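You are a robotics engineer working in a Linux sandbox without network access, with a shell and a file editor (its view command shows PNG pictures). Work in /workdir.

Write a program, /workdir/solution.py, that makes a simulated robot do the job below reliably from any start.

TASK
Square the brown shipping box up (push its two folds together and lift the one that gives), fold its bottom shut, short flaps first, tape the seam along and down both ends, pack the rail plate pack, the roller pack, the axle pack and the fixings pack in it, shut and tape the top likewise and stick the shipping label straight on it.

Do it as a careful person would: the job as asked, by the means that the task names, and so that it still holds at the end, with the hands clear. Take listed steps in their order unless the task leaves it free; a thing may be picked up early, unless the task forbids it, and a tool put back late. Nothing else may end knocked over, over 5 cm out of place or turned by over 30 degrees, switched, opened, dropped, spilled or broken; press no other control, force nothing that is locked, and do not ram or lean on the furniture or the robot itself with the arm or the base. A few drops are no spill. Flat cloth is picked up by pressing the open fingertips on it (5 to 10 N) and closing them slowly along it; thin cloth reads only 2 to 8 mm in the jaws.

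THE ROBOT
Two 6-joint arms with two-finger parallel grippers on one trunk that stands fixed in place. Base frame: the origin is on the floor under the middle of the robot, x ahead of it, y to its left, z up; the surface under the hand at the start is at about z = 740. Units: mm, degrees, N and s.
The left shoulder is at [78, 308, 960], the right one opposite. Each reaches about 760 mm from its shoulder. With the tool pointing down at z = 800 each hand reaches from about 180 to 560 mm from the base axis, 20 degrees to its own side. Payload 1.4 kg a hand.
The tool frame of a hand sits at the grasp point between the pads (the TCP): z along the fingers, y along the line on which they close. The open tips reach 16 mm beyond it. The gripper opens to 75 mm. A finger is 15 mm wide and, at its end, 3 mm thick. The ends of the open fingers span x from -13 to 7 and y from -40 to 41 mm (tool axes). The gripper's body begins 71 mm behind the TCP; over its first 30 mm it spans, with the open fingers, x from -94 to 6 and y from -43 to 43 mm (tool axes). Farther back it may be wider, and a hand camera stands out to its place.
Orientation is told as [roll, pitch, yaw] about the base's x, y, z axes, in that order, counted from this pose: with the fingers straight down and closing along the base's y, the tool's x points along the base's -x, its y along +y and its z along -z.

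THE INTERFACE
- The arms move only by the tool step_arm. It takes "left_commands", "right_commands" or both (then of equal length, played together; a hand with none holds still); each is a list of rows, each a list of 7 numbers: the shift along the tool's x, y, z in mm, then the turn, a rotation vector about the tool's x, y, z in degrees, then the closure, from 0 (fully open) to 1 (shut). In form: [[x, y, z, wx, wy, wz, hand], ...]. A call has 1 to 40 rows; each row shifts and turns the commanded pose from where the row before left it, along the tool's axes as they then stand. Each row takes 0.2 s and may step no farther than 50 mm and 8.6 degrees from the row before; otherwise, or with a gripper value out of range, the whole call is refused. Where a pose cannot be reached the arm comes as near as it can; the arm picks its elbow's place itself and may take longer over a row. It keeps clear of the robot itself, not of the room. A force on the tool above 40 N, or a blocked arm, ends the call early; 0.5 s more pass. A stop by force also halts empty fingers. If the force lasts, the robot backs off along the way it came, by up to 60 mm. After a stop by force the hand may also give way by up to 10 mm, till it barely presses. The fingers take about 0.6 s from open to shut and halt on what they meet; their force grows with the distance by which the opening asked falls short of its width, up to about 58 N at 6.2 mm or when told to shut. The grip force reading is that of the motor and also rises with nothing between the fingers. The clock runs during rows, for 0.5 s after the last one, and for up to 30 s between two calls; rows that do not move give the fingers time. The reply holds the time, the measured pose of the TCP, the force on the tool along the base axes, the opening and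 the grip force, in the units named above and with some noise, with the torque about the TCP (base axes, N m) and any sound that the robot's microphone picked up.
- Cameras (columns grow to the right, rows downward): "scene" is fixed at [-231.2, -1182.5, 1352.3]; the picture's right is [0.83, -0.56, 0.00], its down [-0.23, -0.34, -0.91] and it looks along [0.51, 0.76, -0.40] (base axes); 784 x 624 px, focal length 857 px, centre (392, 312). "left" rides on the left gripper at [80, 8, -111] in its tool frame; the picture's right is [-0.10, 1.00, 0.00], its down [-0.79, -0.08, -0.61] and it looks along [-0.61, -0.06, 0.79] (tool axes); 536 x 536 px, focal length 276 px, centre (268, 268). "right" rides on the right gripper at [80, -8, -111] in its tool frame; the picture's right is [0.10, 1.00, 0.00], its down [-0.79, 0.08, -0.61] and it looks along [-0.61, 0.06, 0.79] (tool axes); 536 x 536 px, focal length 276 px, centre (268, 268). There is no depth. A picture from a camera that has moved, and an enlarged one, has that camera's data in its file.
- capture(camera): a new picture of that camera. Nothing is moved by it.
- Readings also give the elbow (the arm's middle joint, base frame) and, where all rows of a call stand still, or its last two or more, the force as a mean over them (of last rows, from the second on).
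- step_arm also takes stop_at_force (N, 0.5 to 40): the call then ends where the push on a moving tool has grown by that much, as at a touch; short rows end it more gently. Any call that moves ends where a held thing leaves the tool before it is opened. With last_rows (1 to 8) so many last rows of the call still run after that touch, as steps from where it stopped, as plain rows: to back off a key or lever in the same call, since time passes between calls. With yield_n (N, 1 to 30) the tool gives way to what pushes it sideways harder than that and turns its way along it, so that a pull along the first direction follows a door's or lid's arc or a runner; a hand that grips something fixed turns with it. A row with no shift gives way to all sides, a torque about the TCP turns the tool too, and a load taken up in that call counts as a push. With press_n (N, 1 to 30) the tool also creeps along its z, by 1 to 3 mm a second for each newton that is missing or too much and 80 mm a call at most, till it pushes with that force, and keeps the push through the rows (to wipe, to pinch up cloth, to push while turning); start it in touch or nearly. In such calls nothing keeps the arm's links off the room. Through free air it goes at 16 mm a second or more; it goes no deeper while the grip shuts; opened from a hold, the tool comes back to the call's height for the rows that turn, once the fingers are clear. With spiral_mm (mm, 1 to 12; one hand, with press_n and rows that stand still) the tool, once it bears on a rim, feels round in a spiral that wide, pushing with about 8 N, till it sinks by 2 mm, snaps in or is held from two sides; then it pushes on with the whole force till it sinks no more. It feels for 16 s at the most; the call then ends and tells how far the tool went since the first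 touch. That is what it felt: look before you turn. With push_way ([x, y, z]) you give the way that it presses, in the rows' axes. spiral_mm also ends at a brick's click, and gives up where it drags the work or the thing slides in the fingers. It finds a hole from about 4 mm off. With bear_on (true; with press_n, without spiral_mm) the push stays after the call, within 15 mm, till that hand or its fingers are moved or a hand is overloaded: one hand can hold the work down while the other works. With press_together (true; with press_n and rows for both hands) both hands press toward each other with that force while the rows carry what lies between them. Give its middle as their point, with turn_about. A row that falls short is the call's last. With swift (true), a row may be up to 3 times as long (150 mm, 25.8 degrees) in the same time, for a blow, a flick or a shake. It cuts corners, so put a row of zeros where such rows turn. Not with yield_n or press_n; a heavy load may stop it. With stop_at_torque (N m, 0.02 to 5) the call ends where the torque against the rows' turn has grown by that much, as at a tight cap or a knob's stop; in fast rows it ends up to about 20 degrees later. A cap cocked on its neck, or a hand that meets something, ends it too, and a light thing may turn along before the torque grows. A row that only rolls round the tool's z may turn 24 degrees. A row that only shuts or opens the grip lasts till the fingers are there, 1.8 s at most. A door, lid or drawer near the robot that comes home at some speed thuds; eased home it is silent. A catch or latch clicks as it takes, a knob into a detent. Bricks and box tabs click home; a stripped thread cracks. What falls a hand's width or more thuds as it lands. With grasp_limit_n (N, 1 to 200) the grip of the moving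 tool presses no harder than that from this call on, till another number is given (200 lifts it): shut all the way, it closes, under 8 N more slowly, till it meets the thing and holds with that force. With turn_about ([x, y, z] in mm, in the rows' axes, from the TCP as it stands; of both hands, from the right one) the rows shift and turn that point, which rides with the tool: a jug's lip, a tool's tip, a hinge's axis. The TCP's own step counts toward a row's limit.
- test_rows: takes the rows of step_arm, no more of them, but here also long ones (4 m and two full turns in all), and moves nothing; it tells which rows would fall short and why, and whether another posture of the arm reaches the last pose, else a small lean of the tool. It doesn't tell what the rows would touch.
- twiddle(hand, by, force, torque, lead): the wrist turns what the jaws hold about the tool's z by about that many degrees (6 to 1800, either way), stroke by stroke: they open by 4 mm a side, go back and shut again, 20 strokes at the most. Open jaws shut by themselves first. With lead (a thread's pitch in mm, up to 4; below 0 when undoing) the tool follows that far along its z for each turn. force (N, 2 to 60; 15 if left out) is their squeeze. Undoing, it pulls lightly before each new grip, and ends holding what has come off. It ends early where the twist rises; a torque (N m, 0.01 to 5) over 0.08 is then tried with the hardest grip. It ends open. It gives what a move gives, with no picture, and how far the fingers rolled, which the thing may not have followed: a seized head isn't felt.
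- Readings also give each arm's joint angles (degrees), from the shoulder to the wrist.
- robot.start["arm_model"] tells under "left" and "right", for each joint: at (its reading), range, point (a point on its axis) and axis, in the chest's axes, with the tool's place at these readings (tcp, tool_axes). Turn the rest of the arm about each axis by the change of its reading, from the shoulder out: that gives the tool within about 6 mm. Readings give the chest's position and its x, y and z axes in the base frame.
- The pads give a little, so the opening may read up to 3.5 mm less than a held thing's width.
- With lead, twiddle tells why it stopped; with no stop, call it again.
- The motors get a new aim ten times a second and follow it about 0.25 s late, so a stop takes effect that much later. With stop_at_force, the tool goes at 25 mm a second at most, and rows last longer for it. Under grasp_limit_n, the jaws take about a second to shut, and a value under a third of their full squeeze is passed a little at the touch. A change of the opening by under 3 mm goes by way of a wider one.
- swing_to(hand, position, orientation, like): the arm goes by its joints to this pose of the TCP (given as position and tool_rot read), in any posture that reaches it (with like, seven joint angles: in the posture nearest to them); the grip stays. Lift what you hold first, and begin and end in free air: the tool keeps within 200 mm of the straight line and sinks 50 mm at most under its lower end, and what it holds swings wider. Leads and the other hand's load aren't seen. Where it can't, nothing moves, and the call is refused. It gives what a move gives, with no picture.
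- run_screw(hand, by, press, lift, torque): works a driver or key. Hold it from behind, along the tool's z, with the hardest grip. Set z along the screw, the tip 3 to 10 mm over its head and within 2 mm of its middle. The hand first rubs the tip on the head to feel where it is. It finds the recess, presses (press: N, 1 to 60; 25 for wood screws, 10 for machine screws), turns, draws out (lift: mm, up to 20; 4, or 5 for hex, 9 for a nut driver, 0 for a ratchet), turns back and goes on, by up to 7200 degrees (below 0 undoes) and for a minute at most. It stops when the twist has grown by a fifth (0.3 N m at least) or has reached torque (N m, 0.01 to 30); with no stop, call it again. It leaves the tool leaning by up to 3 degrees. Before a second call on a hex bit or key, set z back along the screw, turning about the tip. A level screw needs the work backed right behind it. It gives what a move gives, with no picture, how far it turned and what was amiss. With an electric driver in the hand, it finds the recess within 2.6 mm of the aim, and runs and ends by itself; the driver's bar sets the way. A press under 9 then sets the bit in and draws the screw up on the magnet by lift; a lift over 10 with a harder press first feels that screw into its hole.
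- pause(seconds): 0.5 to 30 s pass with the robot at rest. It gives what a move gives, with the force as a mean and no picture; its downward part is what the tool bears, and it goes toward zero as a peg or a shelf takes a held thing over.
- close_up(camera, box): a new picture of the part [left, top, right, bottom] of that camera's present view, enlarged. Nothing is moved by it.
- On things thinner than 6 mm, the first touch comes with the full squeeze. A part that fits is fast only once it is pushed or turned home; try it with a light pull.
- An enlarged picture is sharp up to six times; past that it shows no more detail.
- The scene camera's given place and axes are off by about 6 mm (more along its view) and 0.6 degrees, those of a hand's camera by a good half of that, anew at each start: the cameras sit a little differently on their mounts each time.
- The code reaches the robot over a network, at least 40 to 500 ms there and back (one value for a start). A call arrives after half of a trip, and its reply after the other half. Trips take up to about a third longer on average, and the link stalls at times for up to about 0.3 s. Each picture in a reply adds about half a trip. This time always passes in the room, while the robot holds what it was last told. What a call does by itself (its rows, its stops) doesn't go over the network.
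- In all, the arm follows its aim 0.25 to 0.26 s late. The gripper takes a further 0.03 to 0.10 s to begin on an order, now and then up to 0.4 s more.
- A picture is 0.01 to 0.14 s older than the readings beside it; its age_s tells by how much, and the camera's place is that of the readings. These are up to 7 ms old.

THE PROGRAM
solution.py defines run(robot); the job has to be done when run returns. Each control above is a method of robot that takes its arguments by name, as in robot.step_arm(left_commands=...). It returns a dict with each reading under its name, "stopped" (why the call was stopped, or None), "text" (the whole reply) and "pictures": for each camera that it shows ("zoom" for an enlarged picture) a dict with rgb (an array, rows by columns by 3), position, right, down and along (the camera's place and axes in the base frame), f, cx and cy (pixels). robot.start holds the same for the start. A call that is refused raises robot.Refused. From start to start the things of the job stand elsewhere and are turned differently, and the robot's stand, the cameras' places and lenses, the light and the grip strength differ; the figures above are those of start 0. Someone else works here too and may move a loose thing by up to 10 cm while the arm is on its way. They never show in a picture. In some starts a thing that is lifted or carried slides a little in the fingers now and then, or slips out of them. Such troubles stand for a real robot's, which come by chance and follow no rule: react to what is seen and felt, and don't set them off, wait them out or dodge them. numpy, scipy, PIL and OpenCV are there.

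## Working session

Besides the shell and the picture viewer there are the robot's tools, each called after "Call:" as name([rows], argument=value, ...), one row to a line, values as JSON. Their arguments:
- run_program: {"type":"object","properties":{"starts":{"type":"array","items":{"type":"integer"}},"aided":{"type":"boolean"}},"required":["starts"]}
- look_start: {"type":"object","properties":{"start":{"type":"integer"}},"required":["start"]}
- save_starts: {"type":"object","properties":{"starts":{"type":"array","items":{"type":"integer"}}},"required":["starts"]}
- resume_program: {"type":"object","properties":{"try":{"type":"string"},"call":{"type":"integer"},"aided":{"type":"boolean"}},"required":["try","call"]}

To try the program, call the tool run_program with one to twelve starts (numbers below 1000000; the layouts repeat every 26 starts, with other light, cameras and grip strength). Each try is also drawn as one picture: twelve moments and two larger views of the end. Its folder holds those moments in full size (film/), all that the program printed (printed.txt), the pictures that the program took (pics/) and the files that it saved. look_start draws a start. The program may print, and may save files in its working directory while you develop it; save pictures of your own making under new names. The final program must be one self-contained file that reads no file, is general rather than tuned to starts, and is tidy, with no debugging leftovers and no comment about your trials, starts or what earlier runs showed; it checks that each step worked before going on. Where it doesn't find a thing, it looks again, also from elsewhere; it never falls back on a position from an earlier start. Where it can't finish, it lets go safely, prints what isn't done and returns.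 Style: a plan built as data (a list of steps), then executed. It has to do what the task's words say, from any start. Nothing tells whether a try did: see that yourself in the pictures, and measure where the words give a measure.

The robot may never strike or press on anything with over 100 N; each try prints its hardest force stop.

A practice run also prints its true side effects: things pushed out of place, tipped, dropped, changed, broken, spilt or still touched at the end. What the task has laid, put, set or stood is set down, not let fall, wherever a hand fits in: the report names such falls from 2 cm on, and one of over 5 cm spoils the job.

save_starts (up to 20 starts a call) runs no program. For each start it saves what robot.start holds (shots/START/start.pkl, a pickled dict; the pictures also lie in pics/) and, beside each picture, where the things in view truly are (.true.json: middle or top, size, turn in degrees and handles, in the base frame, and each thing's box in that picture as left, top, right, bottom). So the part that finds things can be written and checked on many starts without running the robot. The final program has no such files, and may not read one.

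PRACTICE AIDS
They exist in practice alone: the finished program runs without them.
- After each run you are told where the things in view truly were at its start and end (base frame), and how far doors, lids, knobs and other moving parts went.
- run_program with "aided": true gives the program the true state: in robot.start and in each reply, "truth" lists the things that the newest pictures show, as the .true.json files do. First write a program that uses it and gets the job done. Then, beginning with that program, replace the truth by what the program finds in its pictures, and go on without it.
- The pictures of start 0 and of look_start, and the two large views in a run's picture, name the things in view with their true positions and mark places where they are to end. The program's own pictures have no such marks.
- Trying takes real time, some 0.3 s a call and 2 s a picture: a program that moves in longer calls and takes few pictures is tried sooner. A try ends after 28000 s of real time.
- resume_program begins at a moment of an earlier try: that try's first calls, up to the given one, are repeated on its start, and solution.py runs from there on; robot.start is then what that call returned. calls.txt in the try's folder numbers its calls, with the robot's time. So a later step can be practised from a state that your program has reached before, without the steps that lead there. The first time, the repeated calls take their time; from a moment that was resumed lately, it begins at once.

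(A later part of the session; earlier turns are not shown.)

```bash
cd /workdir && ls src dev && wc -l src/*.py
```

```text
dev:
boxeval.py
boxset.py
cal.py
caleval.py
cover.py
cur_exp.py
dry.py
exp.sh
fl.py
fl2.py
fl3.py
fl4.py
gun.py
gun2.py
gun3.py
lib0.py
lib1.py
lib2.py
lib3.py
longs.py
meet.py
mock.py
montage.py
mv.sh
off.py
orc.py
qt.py
scan.py
show.sh
sq.py
st.py
st.sh
strokes.py
sub.py
sum.py
thingeval.py
track.py
truth.py
v.py
vis.py
why.py

src:
a_geom.py
b_body.py
c_rig.py
d_things.py
e_sight.py
f_eyes.py
g_find.py
h_look.py
j_packs.py
k_square.py
l_carry.py
m_flaps.py
n_tape.py
o_label.py
z_plan.py
   121 src/a_geom.py
   194 src/b_body.py
   224 src/c_rig.py
   117 src/d_things.py
   194 src/e_sight.py
   110 src/f_eyes.py
   158 src/g_find.py
   124 src/h_look.py
   271 src/j_packs.py
   121 src/k_square.py
   143 src/l_carry.py
   169 src/m_flaps.py
   374 src/n_tape.py
   115 src/o_label.py
   115 src/z_plan.py
  2550 total
```

```bash
cd /workdir && cat src/z_plan.py && cat dev/dry.py
```

```text
# ---------------------------------------------------------------- the plan

def put_gun_back(job):
    """Slides the gun to where it lay, or as near to that as the hand reaches."""
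    scene = job.scene
    right_gun(job)
    inward, middle = unit(level(ARM_BASE["right"] - scene.gun_home[:3, 3])), pose((-130, 48, 0))
    changes = sorted(itertools.product((0, 10, 20, 30), range(-20, 21, 5)), key=lambda change: norm(vec(*change) * (1, 2)))
    places = (shifted(scene.gun_home, shift * inward) @ middle @ pose(rot=turn(EZ, angle)) @ inverse(middle) for shift, angle in changes)
    goal = next((place for place in places if sliding_grip(job, place)[1] > 2), scene.gun_home)
    if strayed(scene.gun, goal, 20, 8):
        slide_gun(job, goal)
    if strayed(scene.gun @ middle, scene.gun_home @ middle, 45, 26):
        raise Trouble("the tape gun is not back in its place")


def hands_clear(job):
    for arm in job.rig.arms:
        job.rig.travel(arm, lookout(arm), obstacles(job, arm))


def ease_off(job, by):
    """Stops pressing, and moves the hands a little away from the table, the robot and each other."""
    job.rig.move({arm: shifted(job.rig.at(arm), by * vec(1, -arm.outward, 1)) for arm in job.rig.arms}, rest=2)


def let_go(job):
    """Sets down what the hands hold and takes them clear."""
    rig, scene = job.rig, job.scene
    for by in (0, 8, 14, 20):
        if job.manages(ease_off, by):
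            break
    for arm in rig.arms:
        if arm.load.weight and rig.width(arm) < 12:
            arm.load = Load()
        if arm.load.name == "gun":
            lay_gun_down(job)
        elif arm.load.name in scene.packs:
            rig.travel(arm, above(scene.packs[arm.load.name] @ arm.load.grip), scene.blocks(arm.load.name))
            release_pack(job, arm, scene.packs[arm.load.name])
        elif rig.squeeze[arm]:
            arm.load = Load()
            rig.jaws(arm, min(75, rig.width(arm) + 25))
    hands_clear(job)


def look_again(job):
    scene = job.scene
    if scene.gun_home is not None:
        pictures = [job.eyes.shoot(arm) for arm in (None, *job.rig.arms)]
        scene.doubts += [scene.box.folded(*fold) for fold in FOLDS if not scene.box.lying]
        see_box(job, pictures)
        job.manages(see_gun, pictures)
        for name in list(scene.packs):
            seen = job.manages(see_pack, name, pictures)
            if scene.box.turns == 3 and (not seen or np.all(np.abs(inverse(scene.box.frame) @ scene.packs[name])[:2, 3] < (HALF_LENGTH, HALF_WIDTH))):
                del scene.packs[name]  # it is looked for in the box later
        if not scene.box.lying and strayed(scene.box_home, scene.box.frame, 45, 10):
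            job.manages(carry_box, scene.box_home)


def closing(end):
    return [("fold the %s's short flaps" % end, fold_short_flaps), ("turn the box for shutting its %s" % end, set_box_askew, FOLDING_DRIFT),
            *[("fold the %s's %s long flap" % (end, name), fold_long_flap, name) for name in LONG_POSTURES], ("tape the %s" % end, tape_seam)]


def packing(name):
    return [("put the %s pack in" % name, put_in_box, name), ("see that the %s pack lies right" % name, centre_in_box, name)]


PLAN = [("find the things", survey),
        ("move the packs out of the way", clear_work_place),
        ("square the box up", square_box),
        ("stand the box bottom up", turn_box, 1),
        *closing("bottom"),
        ("turn the box over", turn_box, 3),
        *[step for name in STACKS for step in packing(name)],
        *closing("top"),
        ("stick the label on", stick_label),
        ("see that the label is straight", check_label),
        ("put the tape gun back", put_gun_back),
        ("take the hands clear", hands_clear)]
ATTEMPTS = 6


class Job:
    def __init__(self, robot):
        self.rig, self.scene = Rig(robot), Scene()
        self.eyes = Eyes(self.rig)

    def manages(self, action, *arguments):
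        try:
            action(self, *arguments)
        except (Trouble, self.rig.robot.Refused) as trouble:
            print("Trouble:", trouble)
            return False
        return True

    def gets_through(self, action, *arguments):
        """Tries a step several times, letting go and looking again in between."""
        for _ in range(ATTEMPTS):
            if self.manages(action, *arguments):
                return True
            if not all(any(self.manages(remedy) for _ in range(3)) for remedy in (let_go, look_again)):
                break
        return False


def run(robot):
    job = Job(robot)
    for number, (_, *step) in enumerate(PLAN):
        if not job.gets_through(*step):
            print("Not done:", "; ".join(text for text, *_ in PLAN[number:]))
            return
    print("The box is packed, taped and labelled.")
# kinematic dry run of the whole plan with perfect sight: python3 dev/dry.py LAYOUT...
exec(open('/workdir/dev/scan.py').read())
import traceback,os
_p=Arm.pressing; _al=Arm.against_load; NOTES=[]
def pressing(a,tool,*x,**k):
    T=_p(a,tool,*x,**k); v=a.shape(T)[1]
    if v<0: NOTES.append(('press-'+a.side[0],round(v),sys._getframe(1).f_code.co_name))
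    return tool
Arm.pressing=pressing; Arm.against_load=lambda a,t,g:t
_b=best_posture
def best_posture(*a,**k):
    Arm.pressing=_p
    try: return _b(*a,**k)
    finally: Arm.pressing=pressing
def choose(arm,*a,**k):
    p,r=best_posture(arm,*a,**k)
    if r<6: NOTES.append(('choose-'+arm.side[0],round(r),sys._getframe(1).f_code.co_name))
    return p
class Mock:
    class Refused(Exception): pass
    def __init__(s):
        s.r=dict(text='',stopped=None,time=0.); s.A={k:Arm(k) for k in SIDES}; s.T={k:s.A[k].read_pose(lookout(s.A[k])) for k in SIDES}; s.job=None
        for k in SIDES: s.r.update({k+'_width':0,k+'_finger_force':0,k+'_wrist_force':[0,0,0]})
    def step_arm(s,left_commands=None,right_commands=None,**kw):
        g=s.job.rig; f=sys._getframe(2); tag=f.f_code.co_name+':%d'%f.f_lineno*0
        while f.f_code.co_name in('travel','settle','jaws','grip','roll'): f=f.f_back
        tag=f.f_code.co_name
        for i in range(len(left_commands or right_commands)):
            s.r['time']+=.2
            for k,rows in (('left',left_commands),('right',right_commands)):
                if rows: r=rows[i]; s.T[k]=s.T[k]@small_pose(r[:6]); s.r[k+'_width']=75*(1-r[6])
            if i%2: continue
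            sh={A.side:A.shape(A.true_pose(s.T[A.side])) for A in g.arms}
            bl=s.job.scene.blocks(*[A.load.name for A in g.arms],'label','box' if tag in('carry_box','square_box','bend','push_long_flap','fold_long_flap','squeeze') else '')
            for k,v in (('reach-l',sh['left'][1]),('reach-r',sh['right'][1]),('arms',between(sh['left'][0][:ARM_COUNT],sh['right'][0])),*[('hit-'+k[0],clearances(sh[k][0][FINGER_COUNT:ARM_COUNT],bl).min()) for k in SIDES],
                        *[('load-'+k[0],clearances(sh[k][0],s.job.scene.fixtures()).min()) for k in SIDES]):
                if v<0: NOTES.append((k,round(v),tag))
        s.r['time']+=.7
        return s.pause(0)
    def pause(s,seconds):
        s.r['time']+=seconds
        for k in SIDES:
            s.r[k+'_position']=list(s.T[k][:3,3]); s.r[k+'_tool_rot']=list(Rotation.from_matrix(s.T[k][:3,:3]@TOOL_DOWN).as_euler('xyz',degrees=True))
        return dict(s.r)
see_pack=lambda job,name,*a,**k:job.scene.packs[name]
see_gun=lambda job,*a,**k:job.scene.gun
def _centre(job,name): look_into_box(job); name=='fixings' and shift_in_box(job,name,3)
PLAN=[(s[0],_centre,s[2]) if s[1] is centre_in_box else s for s in PLAN if s[1] is not check_label]
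_d=swing_handle_in
def swing_handle_in(job): _d(job); print('  swing'); job.scene.gun=job.scene.gun@pose((-100,50,0),turn(EZ,-25))@pose((100,-50,0))
expect_gun=check_pack_in_hand=check_gun_in_hand=check_label=lambda *a:None
see_box=lambda job,*a,**k:job.scene.box
seek=lambda job,*a,**k:job.scene.feeder
taped=fit_on_table=lambda *a,**k:True
views=lambda *a:[[]]
_fl=fold_long_flap
def _drift(job,name):
    _fl(job,name)
    if name=='near': job.scene.box.frame=job.scene.box.frame@pose(25*EY)
PLAN=[(s[0],_drift,s[2]) if s[1] is _fl else s for s in PLAN]
_pp=plan_pinning
def plan_pinning(job,box,tries):
    r=_pp(job,box,tries)
    if tries>100: print('   pin',round(r[1]),r[0].round())
    return r
_ss=swept_by_stroke
def swept_by_stroke(*a):
    Arm.pressing,Arm.against_load=_p,_al
    try: return _ss(*a)
    finally: Arm.pressing=pressing; Arm.against_load=lambda a,t,g:t
_fs=fold_short_flaps
def _both(job): spread_long_flaps(job); _fs(job)
PLAN=[(s[0],_both) if s[1] is _fs and "top" in s[0] else s for s in PLAN]
label_in_fingers=lambda job: job.rig.at(job.rig.left)@inverse(job.rig.left.load.grip)@pose(114*EX)
_g=Rig.grip
def grip(g,arm,f):
    _g(g,arm,f); l=sys._getframe(1).f_locals; arm.opening=l.get('width',22 if 'side' not in l else 2)-2; return arm.opening
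Rig.grip=grip
_r=Stroke.roll
def roll(s,*st,**k):
    p=_r(s,*st,**k)
    return p-(10*(p[2]>s.scene.box.top+8 and p[0]>130),0,5*(p[0]<-145))
Stroke.roll=roll
_s=open('/workdir/dev/lib3.py').read(); exec(_s[_s.index('def explain'):_s.index("@hook(Rig,'travel')")]); I=lambda v: ','.join('%d' % round(x) for x in v)
_t=Rig.travel
def travel(g,arm,goal,blocks,*a):
    try: _t(g,arm,goal,blocks,*a)
    except Trouble as t: raise Trouble('no way '+explain(g,arm,goal,blocks))
Rig.travel=travel
def dry_job(n):
    m=Mock(); job=m.job=NS(rig=Rig(m),scene=layout(n).scene,eyes=NS(shoot=lambda *a:0,look=lambda *a:0),manages=lambda *a:True); return job
def dry_step(job,text,f,*a):
    NOTES.clear(); t=time.time(); t0=job.rig.reply['time']; err=''
    try: f(job,*a)
    except Trouble as e: err='TROUBLE %s @%s'%(e,[x.name for x in traceback.extract_tb(e.__traceback__)][-3:])
    w={}
    for k,v,tag in NOTES: w[k+'@'+tag]=min(v,w.get(k+'@'+tag,99))
    return w,err,job.rig.reply['time']-t0,time.time()-t
if __name__=='__main__' and 'dry' in sys.argv[0]:
  for n in map(int,sys.argv[1:]):
    job=dry_job(n); T=time.time(); places=[]
    for text,*step in PLAN[1:]:
        w,err,st,ct=dry_step(job,text,*step); b=tuple(int(v) for v in place_of(job.scene.box.frame).round())
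        if b not in places[-1:]: places.append(b)
        if w or err or os.environ.get('V'): print(' ',n,text[:24],w,err,*(['%d+%ds'%(st,ct)] if os.environ.get('V') else []))
        if err: break
    print(n,'sim %d cpu %d'%(job.rig.reply['time'],time.time()-T),*places,flush=True)
```

```bash
cd /workdir && (timeout 560 python3 dev/dry.py 2 4 7 11 15 > tmp/dryA.txt 2>&1 & timeout 560 python3 dev/dry.py 16 17 18 23 0 > tmp/dryB.txt 2>&1; wait); cat tmp/dryA.txt tmp/dryB.txt
```

```text
   pin 21 [-50.  76.  50. -33. -87.]
  2 put the roller pack in {'choose-l@plan_lowering': 4} 
   pin 28 [-38.  69.  45. -36. -85.]
2 sim 857 cpu 64 (454, -229, -74) (432, -150, -74) (365, -20, -92) (380, -160, -53) (400, -145, -53) (365, -20, -92) (380, -160, -53) (400, -145, -53)
   pin 27 [-50.  76.  50. -34. -87.]
  4 tape the bottom {'hit-r@roll_tape_on': -1} 
  4 put the roller pack in {'choose-l@plan_lowering': 4} 
   pin 19 [-50.  76.  50. -28. -87.]
4 sim 850 cpu 70 (343, -200, -86) (337, -118, -86) (365, -20, -92) (365, -160, -53) (385, -145, -53) (365, -20, -92) (365, -175, -61) (387, -163, -61)
   pin 21 [-50.  76.  50. -33. -87.]
  7 put the roller pack in {'choose-l@plan_lowering': 4} 
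   pin 28 [-38.  69.  45. -36. -85.]
7 sim 849 cpu 63 (397, -303, -70) (384, -268, -70) (365, -20, -92) (380, -160, -53) (400, -145, -53) (365, -20, -92) (380, -160, -53) (400, -145, -53)
   pin 20 [-50.  76.  44. -48.   8.]
   pin 26 [-50.  76.  50. -36. -87.]
11 sim 926 cpu 64 (514, -206, -93) (514, -199, -93) (453, -20, -92) (453, -175, -47) (471, -158, -47) (453, 40, -92) (453, -160, -51) (472, -144, -51) (438, -240, -62)
   pin 18 [-50.  76.  45. -48.  -0.]
  15 put the roller pack in {'choose-l@plan_lowering': 5} 
   pin 28 [-47.  69.  43. -35. -84.]
  15 stick the label on {} TROUBLE no way [q-25,-3,81,77,0,0 spare10 ball40:48 vs 280,450,31 other212] [q-2,69,14,105,21,11 spare-17 ball40:48 vs 280,450,31 other51] @['dry_step', 'stick_label', 'travel']
15 sim 855 cpu 53 (517, -171, -96) (525, -89, -96) (457, -20, -92) (457, -175, -47) (475, -158, -47) (457, 40, -84) (457, -160, -47) (475, -143, -47)
  swing
   pin 21 [-50.  76.  50. -33. -83.]
  16 put the roller pack in {'choose-l@plan_lowering': 5} 
   pin 28 [-38.  69.  33. -39.  20.]
16 sim 901 cpu 66 (437, -298, -76) (416, -219, -76) (397, -20, -92) (397, -160, -52) (417, -144, -52) (397, 0, -92) (397, -160, -52) (417, -144, -52)
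   pin 22 [-50.  76.  44. -48.   3.]
  17 put the roller pack in {'choose-l@plan_lowering': 5} 
   pin 28 [-36.  68.  44. -37. -84.]
  17 stick the label on {} TROUBLE no way [q-25,-3,81,77,0,0 spare10 ball40:48 vs 280,450,31 other242] [q-2,69,14,106,21,12 spare-17 ball40:48 vs 280,450,31 other51] @['dry_step', 'stick_label', 'travel']
17 sim 829 cpu 58 (507, -211, -83) (497, -130, -83) (449, -20, -92) (449, -175, -47) (467, -158, -47) (419, 0, -92) (449, -160, -47) (467, -143, -47)
   pin 21 [-50.  76.  50. -33. -87.]
  18 put the roller pack in {'choose-l@plan_lowering': 4} 
   pin 28 [-38.  69.  45. -36. -85.]
18 sim 858 cpu 69 (344, -253, -90) (344, -201, -90) (350, -20, -92) (380, -160, -53) (400, -145, -53) (350, -20, -92) (380, -160, -53) (400, -145, -53)
   pin 21 [-50.  76.  50. -33. -87.]
  23 put the roller pack in {'choose-l@plan_lowering': 4} 
   pin 28 [-39.  69.  45. -36. -86.]
23 sim 929 cpu 71 (381, -340, -83) (372, -273, -83) (350, -20, -92) (380, -160, -53) (400, -145, -53) (350, -20, -92) (380, -160, -53) (400, -145, -53) (395, -200, -62)
   pin 21 [-50.  76.  50. -33. -87.]
  0 put the roller pack in {'choose-l@plan_lowering': 4} 
   pin 28 [-38.  69.  45. -36. -85.]
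0 sim 872 cpu 54 (471, -318, -62) (432, -246, -62) (365, -20, -92) (380, -160, -53) (400, -145, -53) (365, -20, -92) (380, -160, -53) (400, -145, -53)
```

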